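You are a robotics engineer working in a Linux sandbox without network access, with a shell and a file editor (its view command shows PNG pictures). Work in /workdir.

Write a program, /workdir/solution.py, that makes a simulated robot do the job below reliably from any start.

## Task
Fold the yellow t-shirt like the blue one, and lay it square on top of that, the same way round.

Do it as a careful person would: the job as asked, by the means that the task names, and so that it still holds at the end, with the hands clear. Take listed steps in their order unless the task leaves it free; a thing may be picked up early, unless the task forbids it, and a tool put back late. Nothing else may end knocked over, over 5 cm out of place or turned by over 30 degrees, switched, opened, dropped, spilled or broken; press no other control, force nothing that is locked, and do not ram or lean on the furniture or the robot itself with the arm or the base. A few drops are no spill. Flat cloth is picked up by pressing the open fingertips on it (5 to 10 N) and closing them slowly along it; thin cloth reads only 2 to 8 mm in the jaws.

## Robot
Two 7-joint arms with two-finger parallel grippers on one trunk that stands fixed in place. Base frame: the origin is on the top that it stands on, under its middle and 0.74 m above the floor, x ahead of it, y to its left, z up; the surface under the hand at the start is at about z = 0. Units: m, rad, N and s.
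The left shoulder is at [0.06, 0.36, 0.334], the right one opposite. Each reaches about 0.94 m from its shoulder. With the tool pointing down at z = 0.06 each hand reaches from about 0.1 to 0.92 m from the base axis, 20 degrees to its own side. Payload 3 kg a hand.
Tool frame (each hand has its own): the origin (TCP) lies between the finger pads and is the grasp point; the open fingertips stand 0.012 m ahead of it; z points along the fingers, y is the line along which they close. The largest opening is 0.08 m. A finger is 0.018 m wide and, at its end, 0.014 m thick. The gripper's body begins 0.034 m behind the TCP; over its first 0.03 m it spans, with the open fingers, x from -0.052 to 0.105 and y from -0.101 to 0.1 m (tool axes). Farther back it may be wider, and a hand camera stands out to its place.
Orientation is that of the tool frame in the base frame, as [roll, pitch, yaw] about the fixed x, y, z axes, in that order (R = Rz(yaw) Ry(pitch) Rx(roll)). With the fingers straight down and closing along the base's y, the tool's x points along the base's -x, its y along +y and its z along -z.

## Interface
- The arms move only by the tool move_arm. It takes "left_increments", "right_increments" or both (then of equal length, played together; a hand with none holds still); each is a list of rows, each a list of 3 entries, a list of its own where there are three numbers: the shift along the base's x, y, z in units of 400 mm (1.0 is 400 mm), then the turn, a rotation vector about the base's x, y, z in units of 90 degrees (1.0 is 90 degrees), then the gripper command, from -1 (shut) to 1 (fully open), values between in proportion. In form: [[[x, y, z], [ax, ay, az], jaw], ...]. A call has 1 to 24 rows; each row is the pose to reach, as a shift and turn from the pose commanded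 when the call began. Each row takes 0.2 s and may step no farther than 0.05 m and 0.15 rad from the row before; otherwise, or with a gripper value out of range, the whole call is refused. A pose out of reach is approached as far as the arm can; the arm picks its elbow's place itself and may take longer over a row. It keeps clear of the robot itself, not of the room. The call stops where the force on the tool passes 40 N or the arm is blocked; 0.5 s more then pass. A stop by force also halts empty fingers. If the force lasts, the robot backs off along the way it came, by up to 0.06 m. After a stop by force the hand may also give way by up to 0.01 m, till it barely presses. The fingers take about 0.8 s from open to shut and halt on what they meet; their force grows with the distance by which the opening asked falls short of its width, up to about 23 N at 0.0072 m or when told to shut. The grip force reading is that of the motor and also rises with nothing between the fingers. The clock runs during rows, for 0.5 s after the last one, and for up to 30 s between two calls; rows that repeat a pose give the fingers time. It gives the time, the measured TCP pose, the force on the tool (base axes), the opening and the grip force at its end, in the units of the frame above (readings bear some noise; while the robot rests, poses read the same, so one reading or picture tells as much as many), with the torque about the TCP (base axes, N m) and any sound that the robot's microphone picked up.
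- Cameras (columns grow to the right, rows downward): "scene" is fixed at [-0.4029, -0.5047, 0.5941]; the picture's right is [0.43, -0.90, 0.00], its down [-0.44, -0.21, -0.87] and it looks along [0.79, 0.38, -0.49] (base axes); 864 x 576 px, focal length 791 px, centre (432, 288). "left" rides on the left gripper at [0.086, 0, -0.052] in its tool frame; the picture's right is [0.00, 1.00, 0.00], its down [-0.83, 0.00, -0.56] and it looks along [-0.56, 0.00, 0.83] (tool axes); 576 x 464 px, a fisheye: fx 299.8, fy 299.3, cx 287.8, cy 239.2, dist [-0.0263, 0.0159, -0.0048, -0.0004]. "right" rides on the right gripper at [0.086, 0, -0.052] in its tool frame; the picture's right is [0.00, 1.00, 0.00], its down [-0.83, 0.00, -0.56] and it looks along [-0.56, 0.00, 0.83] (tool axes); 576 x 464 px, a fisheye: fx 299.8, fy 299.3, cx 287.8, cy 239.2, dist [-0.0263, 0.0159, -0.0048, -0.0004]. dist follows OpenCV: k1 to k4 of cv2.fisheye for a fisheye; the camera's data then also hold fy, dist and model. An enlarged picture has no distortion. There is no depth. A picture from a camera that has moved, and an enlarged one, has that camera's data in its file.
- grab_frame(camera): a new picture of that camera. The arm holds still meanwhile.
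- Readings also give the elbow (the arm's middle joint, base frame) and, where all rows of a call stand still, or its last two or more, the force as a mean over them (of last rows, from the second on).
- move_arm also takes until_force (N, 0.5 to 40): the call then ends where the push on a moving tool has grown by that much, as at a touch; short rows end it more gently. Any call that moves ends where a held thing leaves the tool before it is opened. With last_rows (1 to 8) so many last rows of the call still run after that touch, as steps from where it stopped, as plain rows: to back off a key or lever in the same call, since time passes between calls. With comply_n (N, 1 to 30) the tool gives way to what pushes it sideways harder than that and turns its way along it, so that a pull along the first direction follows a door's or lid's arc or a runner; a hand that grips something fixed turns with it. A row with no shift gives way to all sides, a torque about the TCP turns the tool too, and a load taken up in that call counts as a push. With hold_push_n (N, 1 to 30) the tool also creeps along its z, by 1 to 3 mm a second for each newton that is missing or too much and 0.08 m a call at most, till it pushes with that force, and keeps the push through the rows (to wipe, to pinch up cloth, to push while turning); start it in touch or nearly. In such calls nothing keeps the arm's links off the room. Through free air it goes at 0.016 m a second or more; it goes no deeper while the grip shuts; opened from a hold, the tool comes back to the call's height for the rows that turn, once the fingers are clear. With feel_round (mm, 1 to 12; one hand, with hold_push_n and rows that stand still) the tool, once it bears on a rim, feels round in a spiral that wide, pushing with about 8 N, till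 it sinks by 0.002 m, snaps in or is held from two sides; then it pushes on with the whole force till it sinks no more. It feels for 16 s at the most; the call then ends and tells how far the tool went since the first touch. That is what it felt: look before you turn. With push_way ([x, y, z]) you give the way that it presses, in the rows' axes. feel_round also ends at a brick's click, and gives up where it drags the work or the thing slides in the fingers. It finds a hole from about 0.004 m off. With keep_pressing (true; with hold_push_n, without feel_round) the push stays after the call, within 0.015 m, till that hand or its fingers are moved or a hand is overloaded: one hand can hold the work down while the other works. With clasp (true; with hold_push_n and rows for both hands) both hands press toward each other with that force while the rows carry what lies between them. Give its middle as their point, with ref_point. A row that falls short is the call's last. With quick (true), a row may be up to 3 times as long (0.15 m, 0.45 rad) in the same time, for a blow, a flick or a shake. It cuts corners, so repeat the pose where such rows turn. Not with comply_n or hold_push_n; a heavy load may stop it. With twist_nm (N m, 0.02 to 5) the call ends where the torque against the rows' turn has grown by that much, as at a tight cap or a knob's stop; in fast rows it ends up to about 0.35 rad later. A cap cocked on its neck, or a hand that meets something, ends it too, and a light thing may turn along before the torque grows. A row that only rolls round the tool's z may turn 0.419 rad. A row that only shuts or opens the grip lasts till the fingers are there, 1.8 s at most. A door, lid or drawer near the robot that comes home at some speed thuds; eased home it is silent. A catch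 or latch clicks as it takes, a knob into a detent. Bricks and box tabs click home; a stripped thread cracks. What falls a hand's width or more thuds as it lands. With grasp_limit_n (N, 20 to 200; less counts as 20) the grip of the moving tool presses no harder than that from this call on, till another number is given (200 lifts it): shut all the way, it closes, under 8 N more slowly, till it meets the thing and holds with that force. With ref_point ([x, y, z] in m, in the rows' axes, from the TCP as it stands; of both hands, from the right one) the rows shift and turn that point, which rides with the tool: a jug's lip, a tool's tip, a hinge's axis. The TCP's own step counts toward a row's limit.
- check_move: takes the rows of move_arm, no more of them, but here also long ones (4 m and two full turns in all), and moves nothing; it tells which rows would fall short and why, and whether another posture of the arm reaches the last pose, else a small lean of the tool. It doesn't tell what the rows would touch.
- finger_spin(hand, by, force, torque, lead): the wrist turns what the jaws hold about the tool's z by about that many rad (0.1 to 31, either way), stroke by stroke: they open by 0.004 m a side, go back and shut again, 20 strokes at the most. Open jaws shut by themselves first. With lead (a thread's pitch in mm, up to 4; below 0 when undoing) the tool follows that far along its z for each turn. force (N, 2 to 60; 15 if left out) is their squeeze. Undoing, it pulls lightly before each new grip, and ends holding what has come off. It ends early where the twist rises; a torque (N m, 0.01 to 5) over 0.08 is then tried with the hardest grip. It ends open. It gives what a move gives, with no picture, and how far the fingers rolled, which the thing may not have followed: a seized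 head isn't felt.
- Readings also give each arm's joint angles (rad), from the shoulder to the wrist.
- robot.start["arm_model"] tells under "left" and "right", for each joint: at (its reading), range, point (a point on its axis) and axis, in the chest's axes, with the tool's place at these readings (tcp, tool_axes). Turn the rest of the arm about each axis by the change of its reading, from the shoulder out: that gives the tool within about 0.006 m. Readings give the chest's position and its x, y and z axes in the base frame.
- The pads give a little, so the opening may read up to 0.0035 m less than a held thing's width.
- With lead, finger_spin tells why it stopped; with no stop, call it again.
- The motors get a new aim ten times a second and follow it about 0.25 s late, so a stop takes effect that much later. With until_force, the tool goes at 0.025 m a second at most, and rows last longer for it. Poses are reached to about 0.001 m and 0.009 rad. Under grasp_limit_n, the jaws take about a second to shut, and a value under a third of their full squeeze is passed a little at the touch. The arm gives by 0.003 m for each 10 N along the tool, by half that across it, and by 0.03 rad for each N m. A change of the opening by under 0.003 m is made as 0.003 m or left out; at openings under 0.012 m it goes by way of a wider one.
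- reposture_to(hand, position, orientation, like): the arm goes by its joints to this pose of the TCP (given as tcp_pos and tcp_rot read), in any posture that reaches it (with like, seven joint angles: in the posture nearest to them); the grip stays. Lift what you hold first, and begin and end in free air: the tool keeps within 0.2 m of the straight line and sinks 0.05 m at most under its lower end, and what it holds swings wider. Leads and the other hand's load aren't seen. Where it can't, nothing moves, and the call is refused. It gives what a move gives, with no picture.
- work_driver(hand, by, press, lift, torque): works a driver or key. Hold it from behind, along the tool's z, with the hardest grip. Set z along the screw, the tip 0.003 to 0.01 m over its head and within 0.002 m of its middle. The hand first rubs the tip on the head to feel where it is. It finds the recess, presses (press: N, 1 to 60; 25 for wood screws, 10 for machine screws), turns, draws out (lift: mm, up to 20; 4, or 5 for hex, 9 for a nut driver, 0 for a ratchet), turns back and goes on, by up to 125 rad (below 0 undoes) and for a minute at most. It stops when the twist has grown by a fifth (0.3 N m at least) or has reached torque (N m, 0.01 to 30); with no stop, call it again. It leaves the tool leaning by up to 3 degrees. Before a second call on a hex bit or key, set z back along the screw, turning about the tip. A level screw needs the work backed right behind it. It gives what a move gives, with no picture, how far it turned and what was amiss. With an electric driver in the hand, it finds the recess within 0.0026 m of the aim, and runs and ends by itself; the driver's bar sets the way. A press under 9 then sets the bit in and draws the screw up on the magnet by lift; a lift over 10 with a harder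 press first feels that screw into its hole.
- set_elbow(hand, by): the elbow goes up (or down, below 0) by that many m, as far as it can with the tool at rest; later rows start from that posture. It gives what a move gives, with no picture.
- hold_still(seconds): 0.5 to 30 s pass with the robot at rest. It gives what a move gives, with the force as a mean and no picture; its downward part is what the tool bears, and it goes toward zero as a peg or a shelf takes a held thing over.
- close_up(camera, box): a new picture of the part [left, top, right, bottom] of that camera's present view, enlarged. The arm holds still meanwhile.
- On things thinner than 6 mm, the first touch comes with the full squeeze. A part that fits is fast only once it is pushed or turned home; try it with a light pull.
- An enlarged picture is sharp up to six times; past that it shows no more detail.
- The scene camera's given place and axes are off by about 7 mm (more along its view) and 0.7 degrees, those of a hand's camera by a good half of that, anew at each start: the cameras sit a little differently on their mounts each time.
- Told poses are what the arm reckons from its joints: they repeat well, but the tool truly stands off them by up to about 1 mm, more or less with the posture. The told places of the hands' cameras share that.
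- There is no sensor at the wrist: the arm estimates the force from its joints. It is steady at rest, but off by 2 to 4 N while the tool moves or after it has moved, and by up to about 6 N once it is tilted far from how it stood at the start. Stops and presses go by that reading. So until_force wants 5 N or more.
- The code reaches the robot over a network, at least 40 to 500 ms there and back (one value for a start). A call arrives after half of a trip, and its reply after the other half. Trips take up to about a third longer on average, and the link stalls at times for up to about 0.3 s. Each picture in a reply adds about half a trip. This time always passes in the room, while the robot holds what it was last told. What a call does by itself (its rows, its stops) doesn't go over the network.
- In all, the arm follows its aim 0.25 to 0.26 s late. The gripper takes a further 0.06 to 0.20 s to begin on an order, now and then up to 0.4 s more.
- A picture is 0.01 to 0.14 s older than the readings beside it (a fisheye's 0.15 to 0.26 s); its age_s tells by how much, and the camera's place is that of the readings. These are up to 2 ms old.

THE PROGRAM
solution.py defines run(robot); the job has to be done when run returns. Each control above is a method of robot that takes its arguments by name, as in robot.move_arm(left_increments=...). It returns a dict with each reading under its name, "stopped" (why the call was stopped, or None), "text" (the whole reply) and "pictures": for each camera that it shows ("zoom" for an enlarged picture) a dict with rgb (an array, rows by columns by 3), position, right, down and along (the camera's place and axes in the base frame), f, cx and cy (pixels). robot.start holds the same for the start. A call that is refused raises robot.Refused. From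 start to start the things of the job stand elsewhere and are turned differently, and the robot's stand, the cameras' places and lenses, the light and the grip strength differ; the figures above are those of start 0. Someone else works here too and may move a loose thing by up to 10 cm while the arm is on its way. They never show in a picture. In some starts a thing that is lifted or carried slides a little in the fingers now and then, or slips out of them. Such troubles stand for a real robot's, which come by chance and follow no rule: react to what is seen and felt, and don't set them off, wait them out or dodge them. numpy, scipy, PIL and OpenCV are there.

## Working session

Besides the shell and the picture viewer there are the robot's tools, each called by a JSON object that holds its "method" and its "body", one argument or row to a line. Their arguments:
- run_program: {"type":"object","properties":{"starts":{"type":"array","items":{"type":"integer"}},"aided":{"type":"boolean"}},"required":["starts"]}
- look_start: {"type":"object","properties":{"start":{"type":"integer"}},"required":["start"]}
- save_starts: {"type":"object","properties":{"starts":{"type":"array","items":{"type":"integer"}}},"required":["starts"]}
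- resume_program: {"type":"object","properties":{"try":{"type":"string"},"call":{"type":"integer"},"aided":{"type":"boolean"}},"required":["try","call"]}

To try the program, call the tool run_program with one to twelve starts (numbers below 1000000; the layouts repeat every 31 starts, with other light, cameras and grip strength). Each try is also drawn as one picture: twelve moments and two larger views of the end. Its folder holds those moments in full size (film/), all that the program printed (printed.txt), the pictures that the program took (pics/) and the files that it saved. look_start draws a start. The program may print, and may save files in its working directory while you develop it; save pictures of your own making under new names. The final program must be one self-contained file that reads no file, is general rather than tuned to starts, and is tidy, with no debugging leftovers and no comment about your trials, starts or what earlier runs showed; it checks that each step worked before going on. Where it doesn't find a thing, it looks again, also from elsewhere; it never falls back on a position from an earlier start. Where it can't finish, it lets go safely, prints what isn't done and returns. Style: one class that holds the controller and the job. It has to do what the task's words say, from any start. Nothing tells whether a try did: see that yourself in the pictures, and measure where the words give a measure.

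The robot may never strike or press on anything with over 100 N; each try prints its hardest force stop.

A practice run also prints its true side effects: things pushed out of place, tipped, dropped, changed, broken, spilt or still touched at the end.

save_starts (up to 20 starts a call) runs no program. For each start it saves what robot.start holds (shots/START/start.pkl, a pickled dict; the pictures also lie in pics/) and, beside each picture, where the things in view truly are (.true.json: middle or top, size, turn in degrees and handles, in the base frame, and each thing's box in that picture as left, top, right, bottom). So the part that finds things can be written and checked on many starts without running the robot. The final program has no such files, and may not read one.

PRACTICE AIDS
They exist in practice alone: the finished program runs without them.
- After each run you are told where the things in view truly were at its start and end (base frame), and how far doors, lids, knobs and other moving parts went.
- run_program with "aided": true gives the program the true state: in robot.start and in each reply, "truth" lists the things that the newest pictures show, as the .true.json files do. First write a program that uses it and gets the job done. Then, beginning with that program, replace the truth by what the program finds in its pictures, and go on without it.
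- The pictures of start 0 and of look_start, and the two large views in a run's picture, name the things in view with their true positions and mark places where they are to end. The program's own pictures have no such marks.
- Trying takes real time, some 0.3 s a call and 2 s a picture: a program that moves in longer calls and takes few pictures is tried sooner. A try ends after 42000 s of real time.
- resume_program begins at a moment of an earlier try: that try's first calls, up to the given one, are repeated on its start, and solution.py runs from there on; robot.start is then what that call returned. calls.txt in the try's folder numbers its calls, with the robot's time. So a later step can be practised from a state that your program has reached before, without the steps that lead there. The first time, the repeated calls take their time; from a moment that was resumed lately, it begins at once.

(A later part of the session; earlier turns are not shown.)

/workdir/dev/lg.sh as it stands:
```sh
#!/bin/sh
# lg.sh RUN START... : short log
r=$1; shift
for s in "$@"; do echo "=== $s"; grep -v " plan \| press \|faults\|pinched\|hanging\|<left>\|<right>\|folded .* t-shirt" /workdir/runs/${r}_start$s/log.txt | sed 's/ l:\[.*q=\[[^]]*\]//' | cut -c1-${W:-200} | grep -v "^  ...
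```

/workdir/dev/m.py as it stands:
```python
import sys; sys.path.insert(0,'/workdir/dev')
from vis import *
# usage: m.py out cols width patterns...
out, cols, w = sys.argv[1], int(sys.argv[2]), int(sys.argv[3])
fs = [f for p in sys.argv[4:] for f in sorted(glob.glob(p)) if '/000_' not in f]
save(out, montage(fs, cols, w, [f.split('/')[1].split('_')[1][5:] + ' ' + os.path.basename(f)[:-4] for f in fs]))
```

View /workdir/tmp/a.png

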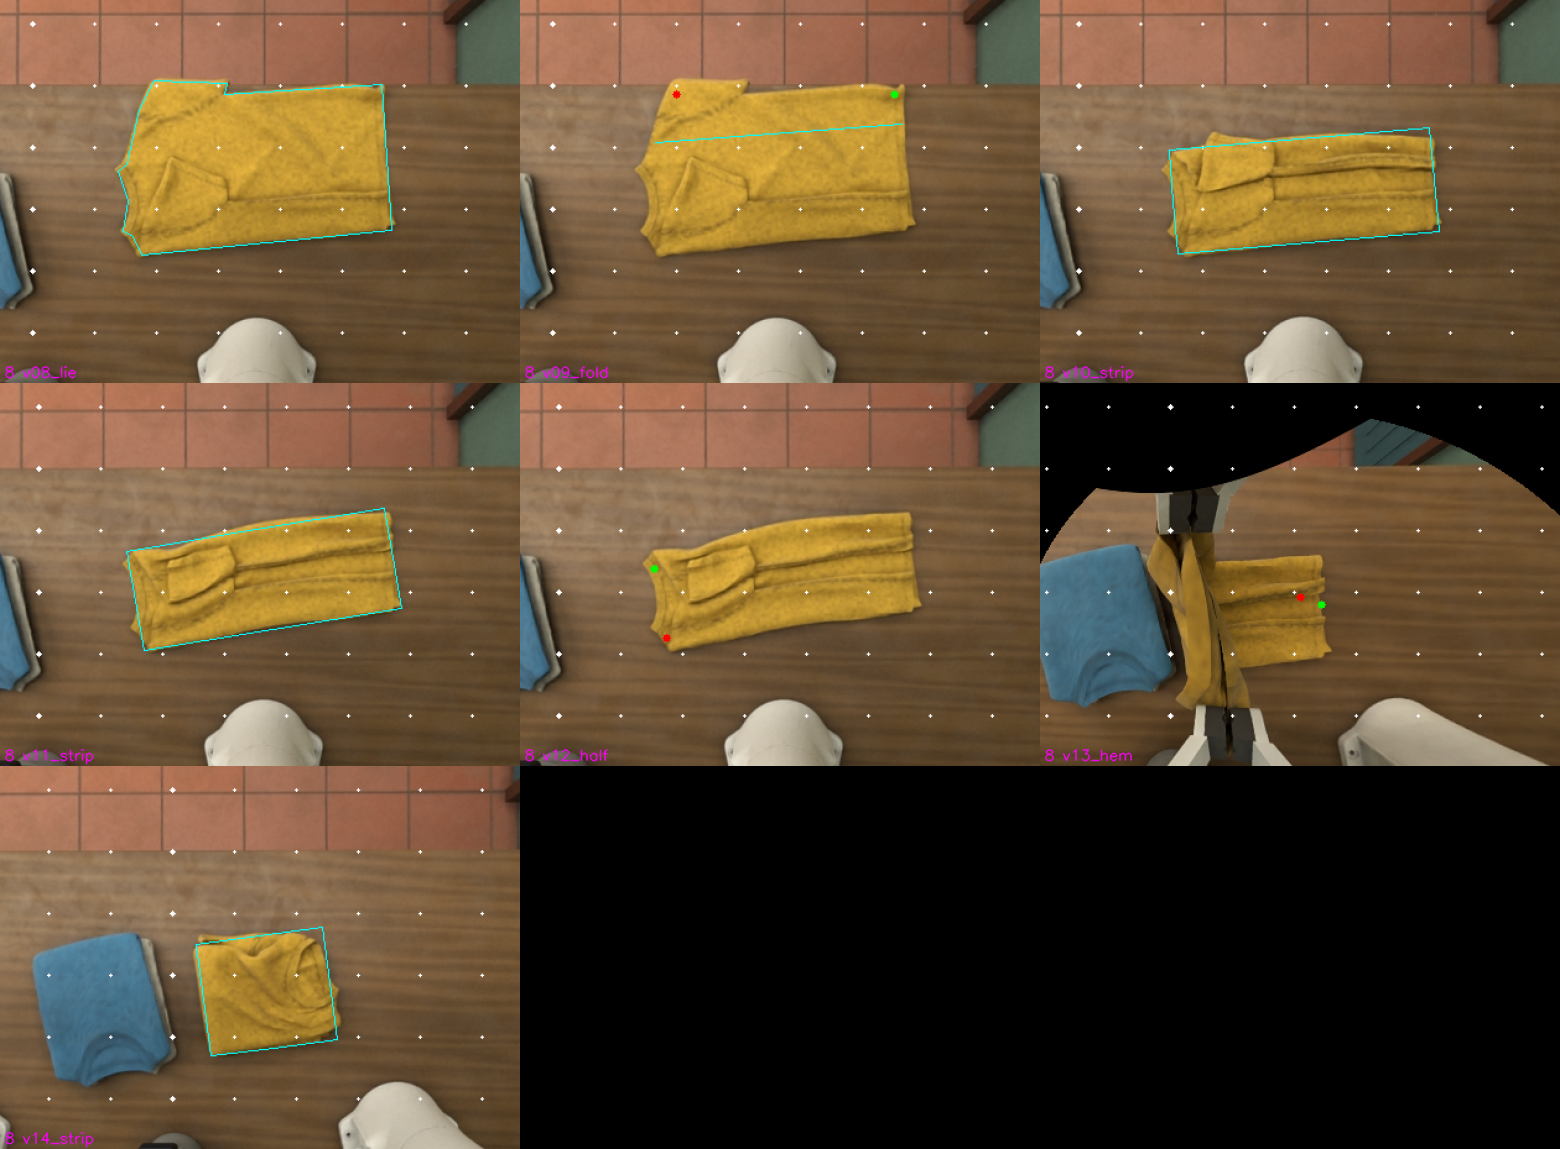

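```bash
cd /workdir && ls runs/01[6-9]_start17 runs/020_start17 | tr '\n' ' '; cat runs/018_start17/log.txt | cut -c1-260 | tail -30; cat runs/020_start17/log.txt | cut -c1-260 | tail -30
```

```text
runs/016_start17: calls.txt film film.png log.txt pics printed.txt solution.py v01_start.png v02_slid.png v03_final.png  runs/017_start17: calls.txt film film.png log.txt pics printed.txt solution.py v01_start.png v02_slid.png v03_slid.png  runs/018_start17: calls.txt film film.png log.txt pics printed.txt solution.py v01_start.png v02_slid.png v03_final.png  runs/019_start17: calls.txt film film.png log.txt pics printed.txt solution.py v01_start.png v02_staged.png v03_up.png v04_final.png  runs/020_start17: calls.txt film film.png log.txt pics printed.txt solution.py v01_start.png v02_turned.png v03_shifted.png v04_back.png  288.9     3 plan cost=0.068 worst=0.0
 300.0    11 <left> [[0.262, -0.356, 0.027], [0.424, -0.366, 0.025], [0.436, -0.338, 0.002], [0.383, -0.283, 0.007]] neck [0.343, -0.393, 0.002] open 0.29 top 0.04 
 300.0    12 <right> [[0.262, -0.356, 0.027], [0.424, -0.366, 0.025], [0.436, -0.338, 0.002], [0.383, -0.283, 0.007]] neck [0.343, -0.393, 0.002] open 0.29 top 0.04 
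 300.0    12 floor match=0.6150000095367432
 300.0    12 pile ends=[0.008 0.024]
 300.0    12 pile ends=[0.007 0.021]
 300.0    12 survey table=[ 0.51  -0.73   0.662] walls=[-0.215  1.    -0.75   0.682] pile=Pile(middle=array([0.315, 0.307]), heading=np.float64(-2.9483812652556827), length=0.21236483752727509, width=0.17537058889865875) shirt=[ 0.338 -0.295]
 300.0    12 plan cost=0.02 worst=0.0
 304.0    16 <right> [[0.262, -0.356, 0.027], [0.424, -0.366, 0.025], [0.436, -0.338, 0.002], [0.383, -0.283, 0.007]] neck [0.343, -0.393, 0.002] open 0.29 top 0.04 
 304.0    16 look
 304.0    16 start front=-0.201 back=-0.407 sides=[-0.431 -0.228] e=[-0.026  1.   ]
 304.0    16 plan cost=1.224 worst=0.002
 316.3    40 press z=[21.6] push=[11.]
 318.5    64 pinched l:[ 0.38   0.34   0.52  -0.001  0.353  0.008] F[1.2, 0.7, -0.2] w=0.0799 q=[-0.2, -0.5, 0.2, 2.0, 0.1, 2.0, -0.0] r:[ 0.253 -0.234  0.022  3.938 -0.44   0.004] F[-3.3, 2.4, 12.3] w=0.0034 q=[1.0, 0.2, -0.3, 2.9, -0.0, 0.5, -3.3]
 325.8   141 plan cost=0.07 worst=0.0
 338.9   152 <left> [[0.25, 0.038, 0.027], [0.345, -0.094, 0.024], [0.381, -0.098, 0.004], [0.383, -0.01, 0.007]] neck [0.273, -0.049, 0.002] open 0.31 top 0.039 
 338.9   152 look
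 338.9   152 slid front=-0.133 back=-0.356 sides=[-0.356 -0.151] e=[-0.707  0.707]
 338.9   152 plan cost=0.341 worst=0.001
 345.1   173 press z=[21.3] push=[6.3]
 347.3   201 pinched l:[0.346 0.113 0.021 0.002 0.012 0.002] F[1.2, 2.8, 7.3] w=0.005 q=[0.7, 0.3, 0.0, 2.7, 0.1, 0.1, 0.7] r:[ 0.38  -0.42   0.52  -0.002  0.345 -0.001] F[-0.1, 0.4, -0.1] w=0.0781 q=[-0.2, -0.5, 0.0, 2.0, -0.0, 1.9, -0.2]
 354.2   279 plan cost=0.052 worst=0.0
 357.8   285 <left> [[0.21, 0.299, 0.057], [0.359, 0.207, 0.026], [0.411, 0.201, 0.001], [0.383, 0.281, 0.049]] neck [0.284, 0.217, 0.032] open 0.31 top 0.074 
 357.8   285 look
 357.8   285 final front=0.545 back=0.338 sides=[-0.169  0.033] e=[0.625 0.781]
 358.7     0 plan cost=0.02 worst=0.0
 361.2     3 <left> [[0.21, 0.299, 0.057], [0.359, 0.207, 0.026], [0.411, 0.201, 0.001], [0.383, 0.281, 0.049]] neck [0.284, 0.217, 0.032] open 0.31 top 0.074 
 361.2     3 look
 361.2     3 start middle=[0.334 0.307] heading=-2.22 size=[0.194 0.209]
 361.2     3 plan cost=0.084 worst=0.0
 370.2    32 press z=[61.2] push=[3.9]
 372.3    58 state l:[ 0.36   0.307  0.52  -0.004  0.354  0.   ] F[1.9, -0.2, -0.5] w=0.0796 q=[0.2, -0.5, -0.1, 2.1, 0.0, 2.0, 0.2] r:[0.316 0.307 0.061 0.836 0.    0.004] F[0.8, -0.5, 2.7] w=0.0781 q=[0.9, 0.9, 0.4, 1.5, -0.5, 0.9, 0.6]
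 372.3    58 plan cost=0.068 worst=0.0
 377.0    76 <left> [[0.204, 0.349, 0.057], [0.286, 0.208, 0.035], [0.371, 0.176, 0.001], [0.348, 0.256, 0.049]] neck [0.244, 0.237, 0.043] open 0.31 top 0.077 
 377.0    76 look
 377.0    76 turned middle=[0.323 0.302] heading=-2.642 size=[0.196 0.217]
 377.0    76 plan cost=0.076 worst=0.0
 386.0    99 press z=[61.] push=[3.8]
 387.2   115 state l:[ 0.36   0.307  0.52   0.006  0.346 -0.   ] F[0.5, -0.6, -1.2] w=0.0796 q=[0.2, -0.5, -0.1, 2.1, 0.0, 1.9, 0.2] r:[0.352 0.282 0.06  1.173 0.002 0.006] F[-3.2, 2.3, 3.8] w=0.0781 q=[0.8, 0.9, 0.5, 1.5, -0.5, 0.8, 0.2]
 387.2   115 plan cost=0.068 worst=0.0
 391.9   132 <left> [[0.227, 0.335, 0.057], [0.303, 0.19, 0.026], [0.372, 0.176, 0.001], [0.371, 0.241, 0.041]] neck [0.256, 0.224, 0.043] open 0.3 top 0.075 
 391.9   132 look
 391.9   132 shifted middle=[0.341 0.291] heading=-2.714 size=[0.198 0.202]
 391.9   132 plan cost=0.076 worst=0.0
 401.9   152 press z=[60.9] push=[4.6]
 403.1   163 press z=[60.7] push=[5.4]
 404.4   178 state l:[ 0.383  0.282  0.52  -0.004  0.345 -0.001] F[1.1, 0.3, -1.1] w=0.0796 q=[0.3, -0.5, -0.1, 2.0, 0.1, 1.9, 0.2] r:[ 0.316  0.306  0.061  1.069 -0.003 -0.006] F[1.4, -0.1, 2.1] w=0.0781 q=[0.8, 0.9, 0.5, 1.5, -0.5, 0.9, 0.4]
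 404.4   178 plan cost=0.068 worst=0.0
 409.0   196 <left> [[0.216, 0.35, 0.055], [0.273, 0.207, 0.033], [0.367, 0.169, 0.001], [0.345, 0.246, 0.048]] neck [0.242, 0.24, 0.043] open 0.31 top 0.078 
 409.0   196 look
 409.0   196 back middle=[0.33  0.296] heading=-2.828 size=[0.198 0.205]
```

```bash
cd /workdir && python dev/m.py tmp/a.png 4 480 'runs/016_start17/v0*' 'runs/018_start17/v0[23]*' 'runs/019_start17/v0[24]*' 'runs/020_start17/v0[4]*'
```

```text
(no output)
```

View /workdir/tmp/a.png

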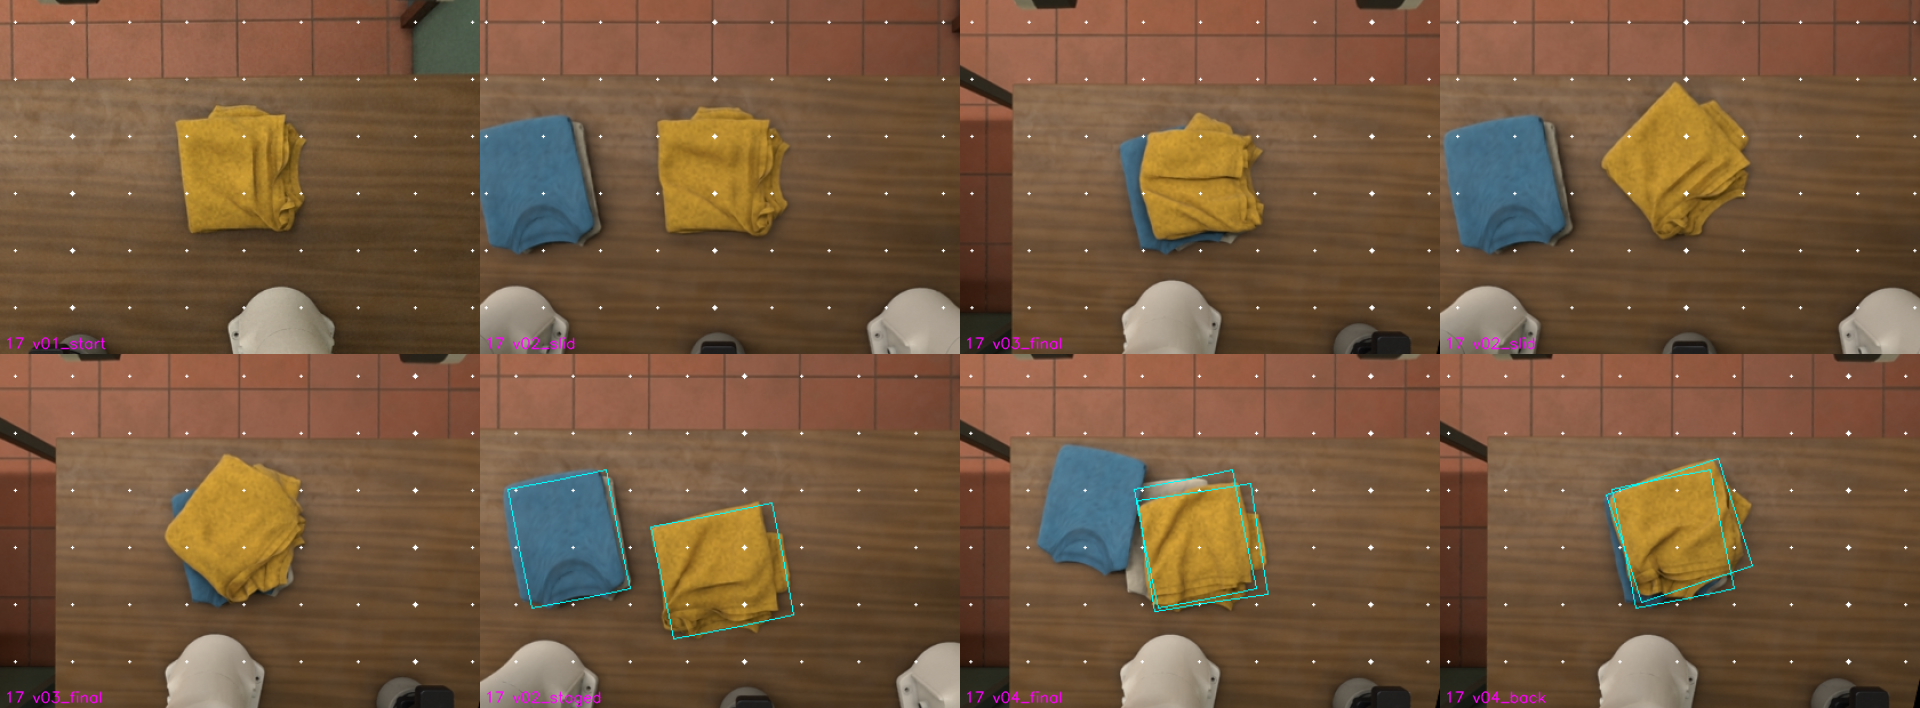

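```bash
cd /workdir && cat dev/presses.py; python dev/presses.py 021; python dev/presses.py 023; grep -h "STOP" runs/0[12]*/log.txt | grep -v "changed by" | cut -c1-120
```

```text
import re,glob,sys
rows=[]
for f in sorted(glob.glob(f'/workdir/runs/{sys.argv[1]}_start*/log.txt')):
    seq=[];sp=[]
    for l in open(f):
        if ' press ' in l:
            m=re.search(r'z=\[(.*?)\] push=\[(.*?)\]',l)
            if m: seq.append((list(map(float,m[1].split())),list(map(float,m[2].split()))))
        elif 'passed its limit' in l:
            m=re.search(r'\((\w+) hand\).*at (\d+) N',l); sp.append((m[1][0],int(m[2])))
        elif 'pinched' in l or (' state ' in l and seq):
            hs=re.findall(r'([lr]):\[(.*?)\] F\[(.*?)\] w=([\d.]+) q=\[(.*?)\]',l)
            low=[h for h in hs if float(h[1].split()[2])<0.07]
            for i,h in enumerate(low):
                if not seq or i>=len(seq[0][0]): continue
                q=list(map(float,h[4].split(',')))
                rows.append((q[5],q[3],h[0],f.split('/')[-2],[s[0][i] for s in seq],[s[1][i] for s in seq],float(h[3]),[n for a,n in sp if a==h[0]], float(h[2].split(',')[2])))
            seq=[];sp=[]
for r in sorted(rows): print(*r)
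-0.1 2.9 l 021_start28 [16.5, 16.3] [8.4, 10.0] 0.0086 [] 8.5
-0.1 2.9 r 021_start0 [13.9, 13.9, 13.4, 13.9, 13.9, 14.5, 13.2, 13.0] [-0.2, 0.5, 1.8, 1.6, 0.5, 2.2, 4.3, 3.6] 0.003 [48, 54, 58, 43] 11.5
-0.1 2.9 r 021_start0 [17.9, 18.1, 18.4] [13.0, 11.6, 8.5] 0.007 [] 6.5
-0.1 2.9 r 021_start8 [13.3, 12.3, 12.3] [1.0, 1.8, 8.7] 0.0034 [80] 0.2
0.0 2.6 l 021_start0 [18.5, 18.8] [14.4, 11.0] 0.0063 [] 11.1
0.0 2.7 r 021_start26 [14.6, 14.6] [4.8, 5.3] 0.0031 [] 3.6
0.0 2.8 r 021_start0 [18.1, 18.6] [13.2, 8.8] 0.0055 [] 6.9
-0.0 2.8 r 021_start0 [20.1, 20.1, 20.1] [5.5, 5.4, 5.4] 0.0025 [] 5.2
0.0 2.8 r 021_start26 [16.6, 16.4] [4.7, 5.8] 0.0055 [] 4.9
0.0 2.8 r 021_start26 [17.1, 17.7] [12.9, 6.3] 0.0038 [] 5.9
0.0 2.8 r 021_start28 [17.1] [9.0] 0.0082 [] 7.7
0.0 2.9 l 021_start26 [13.2, 12.9, 12.9] [-0.7, 5.7, 5.4] 0.0034 [] 6.0
-0.0 2.9 r 021_start17 [13.1, 12.4, 12.4] [-0.2, 2.8, 6.2] 0.0034 [] 4.8
-0.0 2.9 r 021_start28 [14.8, 14.6, 14.6, 14.8, 14.5, 14.4] [4.0, 4.7, 4.3, 2.8, 2.5, 5.0] 0.0082 [52] 6.1
0.1 2.6 l 021_start0 [17.4] [10.5] 0.0053 [] 10.9
0.1 2.6 l 021_start0 [17.6, 17.0, 16.5] [1.1, 2.5, 5.3] 0.0047 [] 10.5
0.1 2.6 l 021_start0 [19.5, 17.2, 15.0, 13.7, 13.4, 13.2, 13.3, 13.4] [-0.5, -0.6, -0.5, 0.7, 4.6, 11.6, 8.1, 5.5] 0.0027 [45] 2.6
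0.1 2.6 l 021_start26 [15.0, 15.0] [6.2, 6.2] 0.0031 [] 4.9
0.1 2.6 l 021_start28 [15.6] [5.7] 0.0031 [] 7.2
0.1 2.6 l 021_start28 [16.3] [9.5] 0.0074 [] 6.9
0.1 2.6 r 021_start17 [15.2, 14.9, 14.9, 14.7] [1.8, 5.1, 4.6, 8.1] 0.0076 [] 6.1
0.1 2.6 r 021_start26 [14.9] [6.6] 0.0029 [] 3.5
0.1 2.6 r 021_start28 [17.9, 18.1] [12.6, 9.4] 0.0086 [] 8.7
0.1 2.7 l 021_start26 [15.5, 15.2] [4.6, 7.5] 0.0041 [] 5.8
0.1 2.7 l 021_start26 [17.9] [8.2] 0.0067 [] 10.1
0.1 2.7 l 021_start28 [17.5] [6.0] 0.007 [] 6.3
0.1 2.7 r 021_start0 [16.0] [7.8] 0.0072 [] 8.5
0.1 2.7 r 021_start17 [15.0, 14.9, 15.1, 15.0, 15.1, 16.0, 15.6, 14.6] [3.8, 4.4, 2.7, 2.2, 4.8, 2.4, 3.1, 9.6] 0.0036 [64, 59] 7.2
0.1 2.7 r 021_start26 [18.8, 19.4] [14.8, 10.6] 0.0031 [] 7.3
0.1 2.7 r 021_start28 [15.8, 15.8] [5.7, 5.6] 0.0039 [] 7.6
0.1 2.7 r 021_start28 [16.5] [10.5] 0.0047 [] 9.2
0.1 2.7 r 021_start8 [14.8] [5.4] 0.0036 [] 3.1
0.1 2.7 r 021_start8 [14.8, 14.8] [4.2, 5.4] 0.0042 [] 5.7
0.1 2.8 r 021_start0 [22.7, 22.7, 22.7, 22.7, 22.7, 22.7, 22.7, 22.2] [5.1, 4.9, 5.0, 5.1, 5.4, 4.8, 4.8, 8.0] 0.0072 [] 3.4
0.1 2.9 r 021_start8 [14.6, 14.8, 14.2, 13.6, 14.0] [1.3, 0.7, 2.4, 17.8, 5.5] 0.0044 [54, 40] 4.2
0.2 2.4 l 021_start28 [16.3] [8.6] 0.0086 [] 6.6
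0.2 2.4 r 021_start0 [13.9, 13.8, 13.7] [1.8, 4.3, 6.5] 0.0032 [] 7.3
0.2 2.4 r 021_start0 [14.9, 14.6] [3.8, 6.4] 0.0032 [] 7.2
0.2 2.4 r 021_start26 [13.6, 12.6, 12.5] [-0.1, 2.7, 8.4] 0.0038 [] 7.3
0.2 2.5 l 021_start0 [14.2] [5.6] 0.0042 [] 6.3
0.2 2.5 l 021_start0 [15.4, 12.9, 12.0, 12.0] [0.5, 0.8, 1.8, 6.7] 0.0046 [] 8.9
0.2 2.5 l 021_start0 [23.0, 22.7, 22.6] [4.8, 5.9, 5.9] 0.0032 [] 4.8
0.2 2.5 l 021_start14 [14.3, 13.9] [2.6, 5.7] 0.0044 [] 7.5
0.2 2.5 l 021_start17 [17.3] [9.4] 0.0065 [] 11.7
0.2 2.5 l 021_start26 [15.8] [6.8] 0.0031 [] 5.7
0.2 2.5 l 021_start26 [17.2] [9.6] 0.007 [] 7.9
0.2 2.5 l 021_start28 [17.0, 17.3] [12.5, 9.1] 0.0074 [] 7.8
0.2 2.5 l 021_start28 [17.2, 17.1] [7.9, 8.9] 0.0023 [] 7.8
0.2 2.5 r 021_start0 [14.2, 14.1] [4.3, 6.0] 0.007 [] 4.2
0.2 2.5 r 021_start14 [15.9, 15.0] [0.7, 7.3] 0.0044 [] 6.0
0.2 2.5 r 021_start17 [15.1] [6.9] 0.0027 [] 3.6
0.2 2.5 r 021_start17 [15.1, 15.0, 14.9] [4.1, 4.3, 6.7] 0.004 [] 5.0
0.2 2.5 r 021_start28 [15.5, 15.0] [3.6, 9.2] 0.0035 [] 7.1
0.2 2.5 r 021_start28 [15.8, 15.8] [5.5, 5.4] 0.0043 [] 4.0
0.2 2.5 r 021_start8 [14.7, 14.5] [4.4, 6.0] 0.0065 [] 6.1
0.2 2.6 l 021_start0 [14.4, 14.0, 14.0] [3.4, 6.2, 5.8] 0.003 [] 8.1
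0.2 2.6 l 021_start28 [18.5] [8.1] 0.0035 [] 5.7
0.2 2.6 r 021_start26 [16.0] [7.7] 0.0067 [] 6.1
0.2 2.6 r 021_start26 [16.9] [9.6] 0.0029 [] 7.5
0.2 2.7 r 021_start0 [15.6, 15.7] [8.7, 8.1] 0.0034 [] 8.1
0.3 2.2 l 021_start26 [14.7, 14.4] [3.1, 5.1] 0.0048 [] 3.3
0.3 2.3 l 021_start0 [15.4, 15.4] [8.0, 8.1] 0.0046 [] 8.3
0.3 2.3 l 021_start0 [17.8, 18.0] [12.0, 10.0] 0.0086 [] 10.3
0.3 2.3 l 021_start14 [14.6, 14.3, 14.2] [1.4, 4.1, 6.1] 0.0088 [] 7.8
0.3 2.3 l 021_start17 [16.3] [7.1] 0.0061 [] 8.4
0.3 2.3 l 021_start17 [16.3] [9.5] 0.0083 [] 10.1
0.3 2.3 l 021_start17 [17.1] [10.6] 0.0086 [] 8.8
0.3 2.3 l 021_start28 [14.8, 14.7] [4.6, 6.6] 0.0039 [] 3.2
0.3 2.3 l 021_start28 [15.4, 15.2] [2.4, 5.1] 0.0039 [] 6.6
0.3 2.3 l 021_start28 [16.8] [7.2] 0.0082 [] 6.0
0.3 2.3 l 021_start28 [18.3, 18.7] [12.9, 7.2] 0.0062 [] 8.4
0.3 2.3 l 021_start8 [14.9, 14.6] [4.7, 7.9] 0.0063 [] 6.6
0.3 2.3 r 021_start14 [16.6] [9.7] 0.007 [] 9.4
0.3 2.3 r 021_start17 [14.2, 14.0, 13.8] [2.7, 4.0, 5.9] 0.004 [] 5.2
0.3 2.3 r 021_start17 [15.7] [5.8] 0.007 [] 4.7
0.3 2.3 r 021_start28 [14.2, 13.8, 13.6] [0.6, 4.4, 7.0] 0.0062 [] 8.2
0.3 2.3 r 021_start28 [14.8, 14.7, 14.6] [2.9, 4.1, 6.8] 0.0047 [] 7.4
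0.3 2.3 r 021_start28 [15.9] [6.5] 0.0086 [] 3.4
0.3 2.3 r 021_start28 [16.4] [5.6] 0.0074 [] 4.9
0.3 2.4 l 021_start0 [15.0] [7.0] 0.0087 [] 6.7
0.3 2.4 l 021_start14 [15.4] [5.3] 0.0073 [] 3.9
0.3 2.4 l 021_start17 [20.2, 20.5] [14.5, 8.9] 0.007 [] 7.6
0.3 2.4 l 021_start26 [15.6, 15.6] [6.0, 5.8] 0.0034 [] 5.7
0.3 2.4 r 021_start0 [20.4, 19.7, 19.7] [2.2, 4.7, 4.9] 0.007 [] 7.3
0.3 2.4 r 021_start26 [15.5] [5.7] 0.0034 [] 3.8
0.4 2.1 l 021_start17 [17.7, 17.5] [4.4, 5.5] 0.0029 [] 7.1
0.4 2.2 l 021_start14 [16.1] [7.1] 0.0086 [] 8.1
0.4 2.2 l 021_start26 [14.2, 13.9] [1.9, 6.5] 0.0043 [] 5.2
0.4 2.2 r 021_start14 [16.2, 16.0] [4.8, 5.7] 0.0033 [] 8.9
0.4 2.2 r 021_start17 [15.4, 15.2, 15.0] [3.4, 4.7, 6.8] 0.0076 [] 6.5
0.4 2.2 r 021_start17 [16.2] [8.8] 0.0086 [] 5.6
0.4 2.2 r 021_start17 [22.3] [4.9] 0.0088 [] 4.0
0.4 2.2 r 021_start26 [14.9, 12.4, 12.3] [-0.2, 0.2, 5.7] 0.0043 [] 6.0
0.4 2.3 r 021_start14 [16.1, 14.3, 14.0, 13.8] [-0.5, 1.0, 3.2, 5.7] 0.0062 [] 8.9
0.5 1.9 l 021_start17 [17.7, 17.7] [6.2, 6.2] 0.0079 [] 6.1
0.5 1.9 l 021_start8 [18.0] [10.9] 0.007 [] 6.9
0.5 2.0 l 021_start0 [20.9, 21.1] [11.4, 10.1] 0.007 [] 11.1
0.5 2.0 l 021_start17 [18.4] [6.0] 0.0077 [] 7.4
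0.5 2.1 r 021_start14 [16.3] [7.5] 0.0048 [] 7.3
0.6 1.7 l 021_start8 [18.9] [10.1] 0.0042 [] 11.7
0.6 1.8 l 021_start17 [15.1, 14.9, 14.9] [3.7, 5.7, 5.6] 0.0038 [] 5.2
0.6 1.8 l 021_start17 [15.1, 15.1, 15.0, 15.0] [4.2, 4.5, 6.2, 6.1] 0.0036 [] 5.1
0.6 1.8 l 021_start17 [15.5, 15.4, 15.4, 15.9, 15.4, 15.5, 15.4, 15.1] [3.9, 5.3, 5.0, 1.9, 4.6, 4.5, 2.9, 4.8] 0.0034 [] 4.4
0.6 1.8 l 021_start8 [14.9, 14.8] [3.6, 5.8] 0.0036 [] 5.0
0.6 1.8 l 021_start8 [16.0] [6.9] 0.0074 [] 7.0
0.6 2.0 l 021_start8 [18.5, 18.5] [8.7, 8.5] 0.003 [] 7.7
0.7 1.4 l 021_start8 [15.0, 14.9, 14.9] [1.7, 5.1, 5.1] 0.0036 [] 4.1
0.7 1.5 l 021_start8 [15.0, 14.8] [3.5, 5.6] 0.0023 [] 6.1
0.7 1.6 l 021_start0 [15.2, 15.3, 15.7, 15.2, 15.7, 15.8, 15.5, 15.7] [5.7, 5.3, 2.3, 4.5, 2.1, 3.1, 3.4, 3.2] 0.0034 [] 3.9
0.7 1.6 l 021_start17 [15.2] [5.1] 0.0022 [] 3.6
0.7 1.6 l 021_start17 [18.7] [9.9] 0.0022 [] 8.1
0.7 1.6 l 021_start28 [17.9, 17.9, 17.9, 17.9, 18.7, 18.0] [8.1, 8.3, 8.2, 8.1, 4.3, 7.0] 0.0039 [] 4.0
0.7 2.5 r 021_start17 [18.0, 17.9] [7.3, 8.5] 0.0 [] 6.5
0.7 2.5 r 021_start17 [18.2] [9.9] 0.0 [] 9.3
0.7 2.5 r 021_start17 [18.2, 18.6] [12.9, 7.6] 0.0 [] 7.2
0.7 2.6 r 021_start8 [18.2, 18.8] [13.6, 7.2] 0.0025 [] 2.6
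0.8 1.4 l 021_start17 [15.3, 15.3, 15.2] [4.7, 4.4, 6.1] 0.0036 [] 4.7
0.9 1.1 r 021_start26 [15.0, 14.9, 14.8] [2.8, 4.5, 5.5] 0.0034 [] 4.1
0.9 1.2 l 021_start17 [15.9, 15.6, 15.6] [2.1, 4.4, 6.0] 0.004 [] 6.2
-0.1 2.9 r 023_start24 [13.1, 12.9, 12.8] [1.3, 3.2, 7.1] 0.0035 [60] 0.2
0.0 2.5 r 023_start12 [18.5, 18.9] [14.7, 10.2] 0.0062 [] 3.1
0.0 2.8 r 023_start3 [13.7, 12.8, 12.7] [0.6, 2.4, 5.7] 0.004 [] 10.0
0.1 2.7 r 023_start13 [16.6, 16.1] [1.9, 6.7] 0.007 [] 5.6
0.1 2.8 l 023_start13 [14.0, 13.6, 13.6] [1.7, 5.4, 5.2] 0.0035 [] 5.9
0.1 2.8 r 023_start12 [13.0, 12.7] [-0.2, 4.7] 0.0043 [] 4.1
0.1 2.8 r 023_start24 [13.2, 13.0] [0.2, 5.8] 0.0037 [] 7.4
0.2 2.4 l 023_start12 [14.6, 12.7, 12.2] [-1.8, -1.7, 4.2] 0.0062 [] 6.1
0.2 2.4 l 023_start13 [16.6] [9.3] 0.0066 [] 9.2
0.2 2.4 l 023_start5 [14.1, 13.9] [2.7, 5.1] 0.0043 [] 7.5
0.2 2.4 l 023_start9 [15.0, 14.8] [3.1, 5.9] 0.0046 [] 6.6
0.2 2.5 l 023_start9 [14.9, 14.7] [3.7, 4.9] 0.0049 [] 5.5
0.2 2.5 l 023_start9 [18.3] [11.6] 0.0046 [] 15.6
0.2 2.5 r 023_start24 [14.6, 14.2] [1.5, 4.4] 0.0045 [] 5.3
0.2 2.5 r 023_start24 [14.9, 14.5] [1.9, 5.1] 0.003 [] 6.9
0.2 2.5 r 023_start24 [15.1, 14.8] [2.5, 5.8] 0.0045 [] 4.9
0.2 2.5 r 023_start24 [15.7] [5.8] 0.0053 [] 5.6
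0.2 2.5 r 023_start5 [14.5] [5.6] 0.0062 [] 3.8
0.2 2.5 r 023_start9 [14.1, 13.7] [0.5, 4.4] 0.0046 [] 4.6
0.2 2.5 r 023_start9 [16.2] [5.0] 0.0059 [] 7.0
0.2 2.6 l 023_start13 [14.7] [5.4] 0.0047 [] 4.6
0.2 2.6 r 023_start12 [16.5] [7.5] 0.0059 [51] 7.4
0.2 2.6 r 023_start24 [14.4, 14.2] [3.5, 7.8] 0.0047 [] 5.8
0.2 2.6 r 023_start24 [15.5] [6.8] 0.0025 [] 4.5
0.2 2.6 r 023_start3 [14.9] [7.9] 0.0041 [] 4.0
0.2 2.6 r 023_start3 [15.5, 15.2] [4.2, 5.7] 0.0048 [] 6.3
0.2 2.6 r 023_start5 [16.2] [10.0] 0.0072 [] 9.6
0.3 2.2 l 023_start24 [17.0] [5.1] 0.004 [] 9.5
0.3 2.2 l 023_start24 [17.5] [7.1] 0.0047 [] 6.8
0.3 2.3 l 023_start24 [17.2] [8.5] 0.0063 [] 13.1
0.3 2.3 l 023_start9 [14.6, 14.3] [2.9, 5.8] 0.0046 [] 5.7
0.3 2.3 r 023_start12 [14.1, 14.0] [3.9, 5.1] 0.0035 [] 4.2
0.3 2.3 r 023_start13 [14.2] [4.6] 0.0043 [] 6.3
0.3 2.3 r 023_start13 [14.7, 14.3, 14.0] [2.4, 3.3, 5.8] 0.0043 [] 7.3
0.3 2.3 r 023_start13 [14.9] [4.2] 0.0027 [] 5.2
0.3 2.4 l 023_start12 [14.8] [4.4] 0.0047 [] 3.1
0.3 2.4 l 023_start13 [14.3, 15.0, 14.8, 14.5] [12.6, 3.5, 3.9, 6.6] 0.0043 [] 5.6
0.3 2.4 l 023_start5 [14.6] [4.4] 0.0042 [] 4.9
0.3 2.4 r 023_start5 [15.3] [4.2] 0.0049 [] 5.8
0.3 2.5 r 023_start5 [14.5, 14.2] [3.7, 5.1] 0.005 [] 6.7
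0.3 2.8 r 023_start24 [14.2, 14.1] [3.6, 9.8] 0.004 [109] 1.2
0.3 2.8 r 023_start3 [14.3, 14.2] [4.1, 5.4] 0.0034 [62] -0.4
0.4 2.0 l 023_start24 [16.6] [7.3] 0.0055 [] 6.1
0.4 2.1 l 023_start24 [15.6] [5.2] 0.0032 [] 7.3
0.4 2.1 l 023_start24 [16.8] [5.5] 0.0077 [] 7.9
0.4 2.1 l 023_start24 [22.1, 22.4, 22.9] [14.1, 13.0, 8.6] 0.004 [] 9.4
0.4 2.1 l 023_start3 [14.7] [5.4] 0.0043 [] 1.8
0.4 2.1 l 023_start5 [17.4] [4.5] 0.0074 [] 5.0
0.4 2.2 l 023_start12 [14.7, 14.7] [3.9, 4.3] 0.0043 [] 8.0
0.4 2.2 l 023_start12 [14.8, 14.8] [6.3, 5.6] 0.0035 [] 4.9
0.4 2.2 l 023_start24 [15.8, 15.3, 14.9] [0.6, 3.1, 5.7] 0.004 [] 10.7
0.4 2.2 l 023_start5 [14.3, 14.0] [1.6, 5.6] 0.0043 [] 7.2
0.4 2.2 l 023_start5 [16.9] [9.7] 0.007 [] 10.6
0.4 2.2 l 023_start9 [15.7] [8.4] 0.0043 [] 6.9
0.4 2.2 r 023_start9 [14.6, 14.6] [4.1, 4.8] 0.0046 [] 6.1
0.4 2.3 l 023_start5 [14.7, 13.7, 12.5, 12.4, 12.4] [0.0, 0.3, 2.6, 4.2, 7.0] 0.0043 [40] 0.8
0.4 2.3 l 023_start9 [15.3, 12.6, 12.2, 12.2] [-1.3, -1.7, 0.7, 6.9] 0.0038 [] 8.6
0.4 2.3 r 023_start9 [17.3] [10.0] 0.0043 [] 7.7
0.4 2.4 r 023_start9 [15.4] [6.5] 0.0046 [] 7.1
0.4 2.9 r 023_start5 [14.3] [7.9] 0.0041 [40] -0.1
0.5 2.0 l 023_start24 [15.5] [5.7] 0.0032 [] 4.7
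0.5 2.0 l 023_start3 [13.1, 12.5, 12.5] [-0.8, 1.3, 6.7] 0.0046 [] 6.6
0.5 2.0 l 023_start3 [15.1] [4.3] 0.0049 [] 1.4
0.5 2.0 l 023_start5 [17.4, 16.9] [4.0, 5.8] 0.0054 [] 6.3
0.5 2.0 l 023_start9 [18.8, 18.4] [3.9, 5.6] 0.0078 [] 8.1
0.5 2.1 l 023_start24 [17.7] [7.2] 0.0055 [] 5.3
0.5 2.1 r 023_start13 [14.8] [5.0] 0.0055 [] 3.7
0.5 2.7 l 023_start13 [13.5, 12.5, 12.5] [0.3, 2.6, 6.6] 0.0031 [40] 0.6
0.6 1.7 l 023_start24 [15.3, 15.2] [3.5, 4.8] 0.0025 [] 6.6
0.6 1.8 l 023_start3 [18.9] [7.5] 0.0072 [] 4.4
0.7 2.0 l 023_start12 [22.6] [5.4] 0.0043 [] 3.1
0.8 1.3 l 023_start24 [15.5, 15.4] [3.6, 4.8] 0.0035 [] 4.0
0.9 1.1 l 023_start3 [15.2, 15.1, 15.1] [3.9, 4.7, 4.6] 0.0047 [] 3.7
0.9 1.1 l 023_start9 [16.0, 16.0, 15.7] [3.9, 3.7, 5.3] 0.0043 [] 4.9
0.9 1.2 r 023_start13 [14.6, 14.5, 14.3] [2.8, 4.0, 6.1] 0.0039 [] 6.6
1.0 2.2 r 023_start24 [17.2] [4.3] 0.0037 [] 8.7
  37.1   273 STOP stopped in row 7 (right hand): the force on the tool passed its limit at 52 N (the readings are from a
  90.6   602 STOP stopped in row 7 (right hand): the force on the tool passed its limit at 48 N (the readings are from a
  82.9   588 STOP stopped in row 6 (right hand): the force on the tool passed its limit at 51 N (the readings are from a
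 152.2  1578 STOP stopped in row 8 (right hand): the held thing left the tool; the commanded pose is now the measured on
  75.8   923 STOP stopped in row 6 (right hand): the force on the tool passed its limit at 177 N (the readings are from 
 133.3  1474 STOP stopped in row 1 (right hand): the force on the tool passed its limit at 65 N (the readings are from a
 191.3  1882 STOP stopped in row 12 (left hand): the held thing left the tool; the commanded pose is now the measured on
 112.4  1216 STOP stopped in row 2 (right hand): the force on the tool passed its limit at 40 N (the readings are from a
 250.2   264 STOP stopped in row 1 (right hand): the force on the tool passed its limit at 48 N (the readings are from a
 358.0   273 STOP stopped in row 16 (right hand): the force on the tool passed its limit at 91 N (the readings are from 
 222.7  1628 STOP stopped in row 2 (right hand): the force on the tool passed its limit at 48 N (the readings are from a
 225.5  1654 STOP stopped in row 2 (right hand): the force on the tool passed its limit at 54 N (the readings are from a
 227.0  1666 STOP stopped in row 2 (right hand): the force on the tool passed its limit at 58 N (the readings are from a
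 229.7  1688 STOP stopped in row 2 (right hand): the force on the tool passed its limit at 43 N (the readings are from a
 485.5  3383 STOP stopped in row 5 (left hand): the force on the tool passed its limit at 45 N (the readings are from af
 433.7  3212 STOP stopped in row 2 (right hand): the force on the tool passed its limit at 64 N (the readings are from a
 437.5  3236 STOP stopped in row 2 (right hand): the force on the tool passed its limit at 59 N (the readings are from a
 192.9  1762 STOP stopped in row 6 (left hand): the held thing left the tool; the commanded pose is now the measured one
 317.4  2671 STOP stopped in row 2 (right hand): the force on the tool passed its limit at 52 N (the readings are from a
  96.4   698 STOP stopped in row 1 (right hand): the force on the tool passed its limit at 54 N (the readings are from a
  98.0   710 STOP stopped in row 1 (right hand): the force on the tool passed its limit at 40 N (the readings are from a
 180.6  1211 STOP stopped in row 1 (right hand): the force on the tool passed its limit at 80 N (the readings are from a
 319.6  2010 STOP stopped in row 11 (left hand): the arm was blocked (arm near the other arm); the commanded pose is now
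  44.0   331 STOP stopped in row 4 (right hand): the held thing left the tool; the commanded pose is now the measured on
 218.6  1748 STOP stopped in row 1 (right hand): the force on the tool passed its limit at 51 N (the readings are from a
 240.8  1769 STOP stopped in row 2 (left hand): the force on the tool passed its limit at 40 N (the readings are from af
 331.7  2289 STOP stopped in row 5 (right hand): the held thing left the tool; the commanded pose is now the measured on
 105.5   805 STOP stopped in row 5 (right hand): the force on the tool passed its limit at 109 N (the readings are from 
 109.3   832 STOP stopped in row 4 (right hand): the arm was blocked (upper arm on something outside); the commanded pos
 329.1  2261 STOP stopped in row 1 (right hand): the force on the tool passed its limit at 60 N (the readings are from a
 111.9   810 STOP stopped in row 5 (right hand): the force on the tool passed its limit at 62 N (the readings are from a
 245.3  1597 STOP stopped in row 5 (left hand): the held thing left the tool; the commanded pose is now the measured one
 140.5  1094 STOP stopped in row 3 (left hand): the force on the tool passed its limit at 40 N (the readings are from af
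 212.2  1638 STOP stopped in row 3 (right hand): the force on the tool passed its limit at 40 N (the readings are from a
 215.9  1675 STOP stopped in row 5 (right hand): the arm was blocked (upper arm on something outside); the commanded pos
```

```bash
cd /workdir && W=230 dev/lg.sh 023 12 24; python dev/m.py tmp/a.png 4 480 'runs/023_start12/v*lie*' 'runs/023_start12/v*slant*' 'runs/023_start24/v*lie*' 'runs/023_start24/v*strip*' 'runs/023_start3/v*lie*'
```

```text
=== 12
   3.2     4 survey table=[ 0.66  -0.924  0.484] walls=[-0.2    0.66  -0.944  0.504] pile=[ 0.316 -0.505  0.553  0.204  0.169] shirt=[ 0.178 -0.15 ]
  17.6    38 STOP stopped in row 6 (left hand): the force on the tool changed by as much as was asked; the commanded pose now lies on the row's line, as far a
  28.1   162 state length=0.338
  44.0   331 STOP stopped in row 4 (right hand): the held thing left the tool; the commanded pose is now the measured one
  56.3   492 state TROUBLE shake_out the shirt does not hang from the hand
  74.2   645 survey table=[ 0.662 -0.924  0.48 ] walls=[-0.2    0.662 -0.944  0.5  ] pile=[ 0.317 -0.505  0.556  0.205  0.169] shirt=[0.367 0.028]
 102.7   924 state length=0.21
 131.5  1254 state length=0.488
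 160.9  1442 STOP stopped in row 8 (right hand): the force on the tool changed by as much as was asked; the commanded pose now lies on the row's line, as far 
 160.9  1442 state span=0.551
 175.6  1531 survey table=[ 0.66  -0.924  0.48 ] walls=[-0.2    0.66  -0.944  0.5  ] pile=[ 0.316 -0.505  0.554  0.205  0.169] shirt=[0.433 0.129]
 181.6  1537 slanting shape=[ 0.404  0.168  0.065 -0.222 -0.082  1.119 -0.094  0.285] error=0.006
 211.3  1691 STOP stopped in row 5 (left hand): the force on the tool changed by as much as was asked; the commanded pose now lies on the row's line, as far a
 211.3  1691 state span=0.419
 218.6  1748 STOP stopped in row 1 (right hand): the force on the tool passed its limit at 51 N (the readings are from after the stop); the commanded pose is 
 225.5  1763 lie shape=[0.097 0.153 0.152 0.097 0.385 0.374 0.087 0.693] error=0.01 front=0.191
 251.0  1933 STOP stopped in row 3 (left hand): the force on the tool changed by as much as was asked; the commanded pose now lies on the row's line, as far a
 251.0  1933 state span=0.334
 251.0  1933 state TROUBLE fold_side the hands do not hold one side of the shirt
 256.9  1986 enough
=== 24
   2.9     4 survey table=[ 0.516 -0.732  0.674] walls=[-0.209  1.    -0.752  0.694] pile=[ 0.304  0.183 -2.595  0.205  0.172] shirt=[ 0.216 -0.1  ]
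  25.2   136 state length=0.394
  52.0   474 state length=0.5
  77.6   686 STOP stopped in row 6 (left hand): the force on the tool changed by as much as was asked; the commanded pose now lies on the row's line, as far a
  77.6   686 state span=0.5
  90.6   758 survey table=[ 0.518 -0.73   0.672] walls=[-0.207  1.    -0.75   0.692] pile=[ 0.306  0.181 -2.586  0.204  0.172] shirt=[ 0.369 -0.328]
  90.6   761 slanting shape=[ 0.43   0.14   0.086 -0.208 -0.263  1.062  0.047  0.277] error=0.009
 105.5   805 STOP stopped in row 5 (right hand): the force on the tool passed its limit at 109 N (the readings are from after the stop); the commanded pose is
 109.3   832 STOP stopped in row 4 (right hand): the arm was blocked (upper arm on something outside); the commanded pose is now the measured one
 109.3   832 state TROUBLE open_out stopped in row 4 (right hand): the arm was blocked (upper arm on something outside); the commanded pose is now the measured one
 118.3   879 survey table=[ 0.516 -0.73   0.672] walls=[-0.209  1.    -0.75   0.692] pile=[ 0.305  0.181 -2.594  0.204  0.172] shirt=[ 0.374 -0.224]
 121.1   883 slanting shape=[ 0.395  0.121  0.126 -0.129 -0.495  0.928 -0.221  0.261] error=0.016
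 121.1   883 state TROUBLE open_out the shirt does not lie spread between its corners
 124.5   886 survey table=[ 0.518 -0.732  0.672] walls=[-0.207  1.    -0.752  0.692] pile=[ 0.305  0.182 -2.589  0.204  0.172] shirt=[ 0.374 -0.224]
 148.8  1048 state length=0.438
 173.7  1258 state length=0.5
 198.8  1480 STOP stopped in row 5 (left hand): the force on the tool changed by as much as was asked; the commanded pose now lies on the row's line, as far a
 198.8  1480 state span=0.485
 213.1  1590 survey table=[ 0.516 -0.73   0.674] walls=[-0.209  1.    -0.75   0.694] pile=[ 0.304  0.183 -2.589  0.204  0.172] shirt=[ 0.325 -0.277]
 216.0  1594 slanting shape=[ 0.437  0.136 -0.015 -0.039 -0.056  1.195 -0.042  0.259] error=0.016
 216.0  1594 state TROUBLE open_out the shirt does not lie spread between its corners
 220.4  1599 survey table=[ 0.516 -0.73   0.672] walls=[-0.209  1.    -0.75   0.692] pile=[ 0.305  0.182 -2.589  0.204  0.172] shirt=[ 0.325 -0.277]
 245.5  1719 state length=0.5
 271.2  2006 state length=0.5
 295.1  2160 STOP stopped in row 7 (left hand): the force on the tool changed by as much as was asked; the commanded pose now lies on the row's line, as far a
 295.1  2160 state span=0.524
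 309.2  2232 survey table=[ 0.518 -0.73   0.672] walls=[-0.207  1.    -0.75   0.692] pile=[ 0.304  0.182 -2.592  0.204  0.172] shirt=[ 0.377 -0.311]
 311.8  2236 slanting shape=[ 0.432  0.137  0.07  -0.21   0.022  1.095 -0.048  0.281] error=0.008
 329.1  2261 STOP stopped in row 1 (right hand): the force on the tool passed its limit at 60 N (the readings are from after the stop); the commanded pose is 
 337.2  2312 state length=0.45
 356.8  2453 STOP stopped in row 2 (left hand): the force on the tool changed by as much as was asked; the commanded pose now lies on the row's line, as far a
 356.8  2453 state span=0.42
 360.6  2485 state length=0.5
 383.6  2629 STOP stopped in row 4 (left hand): the force on the tool changed by as much as was asked; the commanded pose now lies on the row's line, as far a
 383.6  2629 state span=0.46
 387.5  2657 state length=0.5
 410.2  2796 STOP stopped in row 7 (left hand): the force on the tool changed by as much as was asked; the commanded pose now lies on the row's line, as far a
 410.2  2796 state span=0.517
 422.8  2866 survey table=[ 0.516 -0.73   0.672] walls=[-0.209  1.    -0.75   0.692] pile=[ 0.304  0.182 -2.59   0.204  0.172] shirt=[ 0.356 -0.291]
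 425.4  2870 slanting shape=[ 0.425  0.16   0.074 -0.216 -0.234  0.959 -0.057  0.282] error=0.006
 452.6  2977 STOP stopped in row 4 (left hand): the force on the tool changed by as much as was asked; the commanded pose now lies on the row's line, as far a
 452.6  2977 state span=0.407
 467.9  3043 lie shape=[0.11  0.151 0.155 0.131 0.422 0.436 0.193 0.352] error=0.004 front=0.811
 490.7  3118 STOP stopped in row 4 (left hand): the force on the tool changed by as much as was asked; the commanded pose now lies on the row's line, as far a
 490.7  3118 state span=0.403
 504.2  3181 lie shape=[0.099 0.103 0.155 0.158 0.424 0.439 0.059 0.589] error=0.003 front=0.225
 533.2  3261 strip box=[ 0.331 -0.31   1.63   0.42   0.192] over=0.013
 533.2  3261 half length=0.422 top=0.037 ends=[0.011 0.012] span=0.166
 551.6  3302 folding off=[0. 0.] pile=[ 0.304  0.183 -2.581  0.206  0.171] end=[-0.933  0.494 -0.466 -0.996  0.708  0.159]
 558.8  3363 <scene> cross -0.005 [[0.403, 0.03, 0.082], [0.334, 0.092, 0.09], [0.412, 0.061, 0.418], [0.419, -0.022, 0.366]] neck [0.416, 0.092, 0.491] open 0.08 top 0.508 
 558.8  3363 state film
 562.0  3389 <scene> cross -0.007 [[0.237, 0.088, 0.071], [0.15, 0.191, 0.079], [0.238, 0.134, 0.39], [0.25, 0.032, 0.358]] neck [0.249, 0.149, 0.48] open 0.09 top 0.496 
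 562.0  3389 state film
 568.3  3424 <scene> cross -0.038 [[0.246, 0.082, 0.054], [0.17, 0.221, 0.008], [0.405, 0.244, 0.145], [0.417, 0.138, 0.118]] neck [0.424, 0.26, 0.237] open 0.37 top 0.253 
 568.3  3424 state film
 586.6  3501 packet box=[ 0.298  0.182 -2.573  0.198  0.225] front=0.527 offset=[-0.013 -0.004] over=0.014 fill=1.007
 586.6  3501 square shift=[0.006 0.001] turn=-0.007
```

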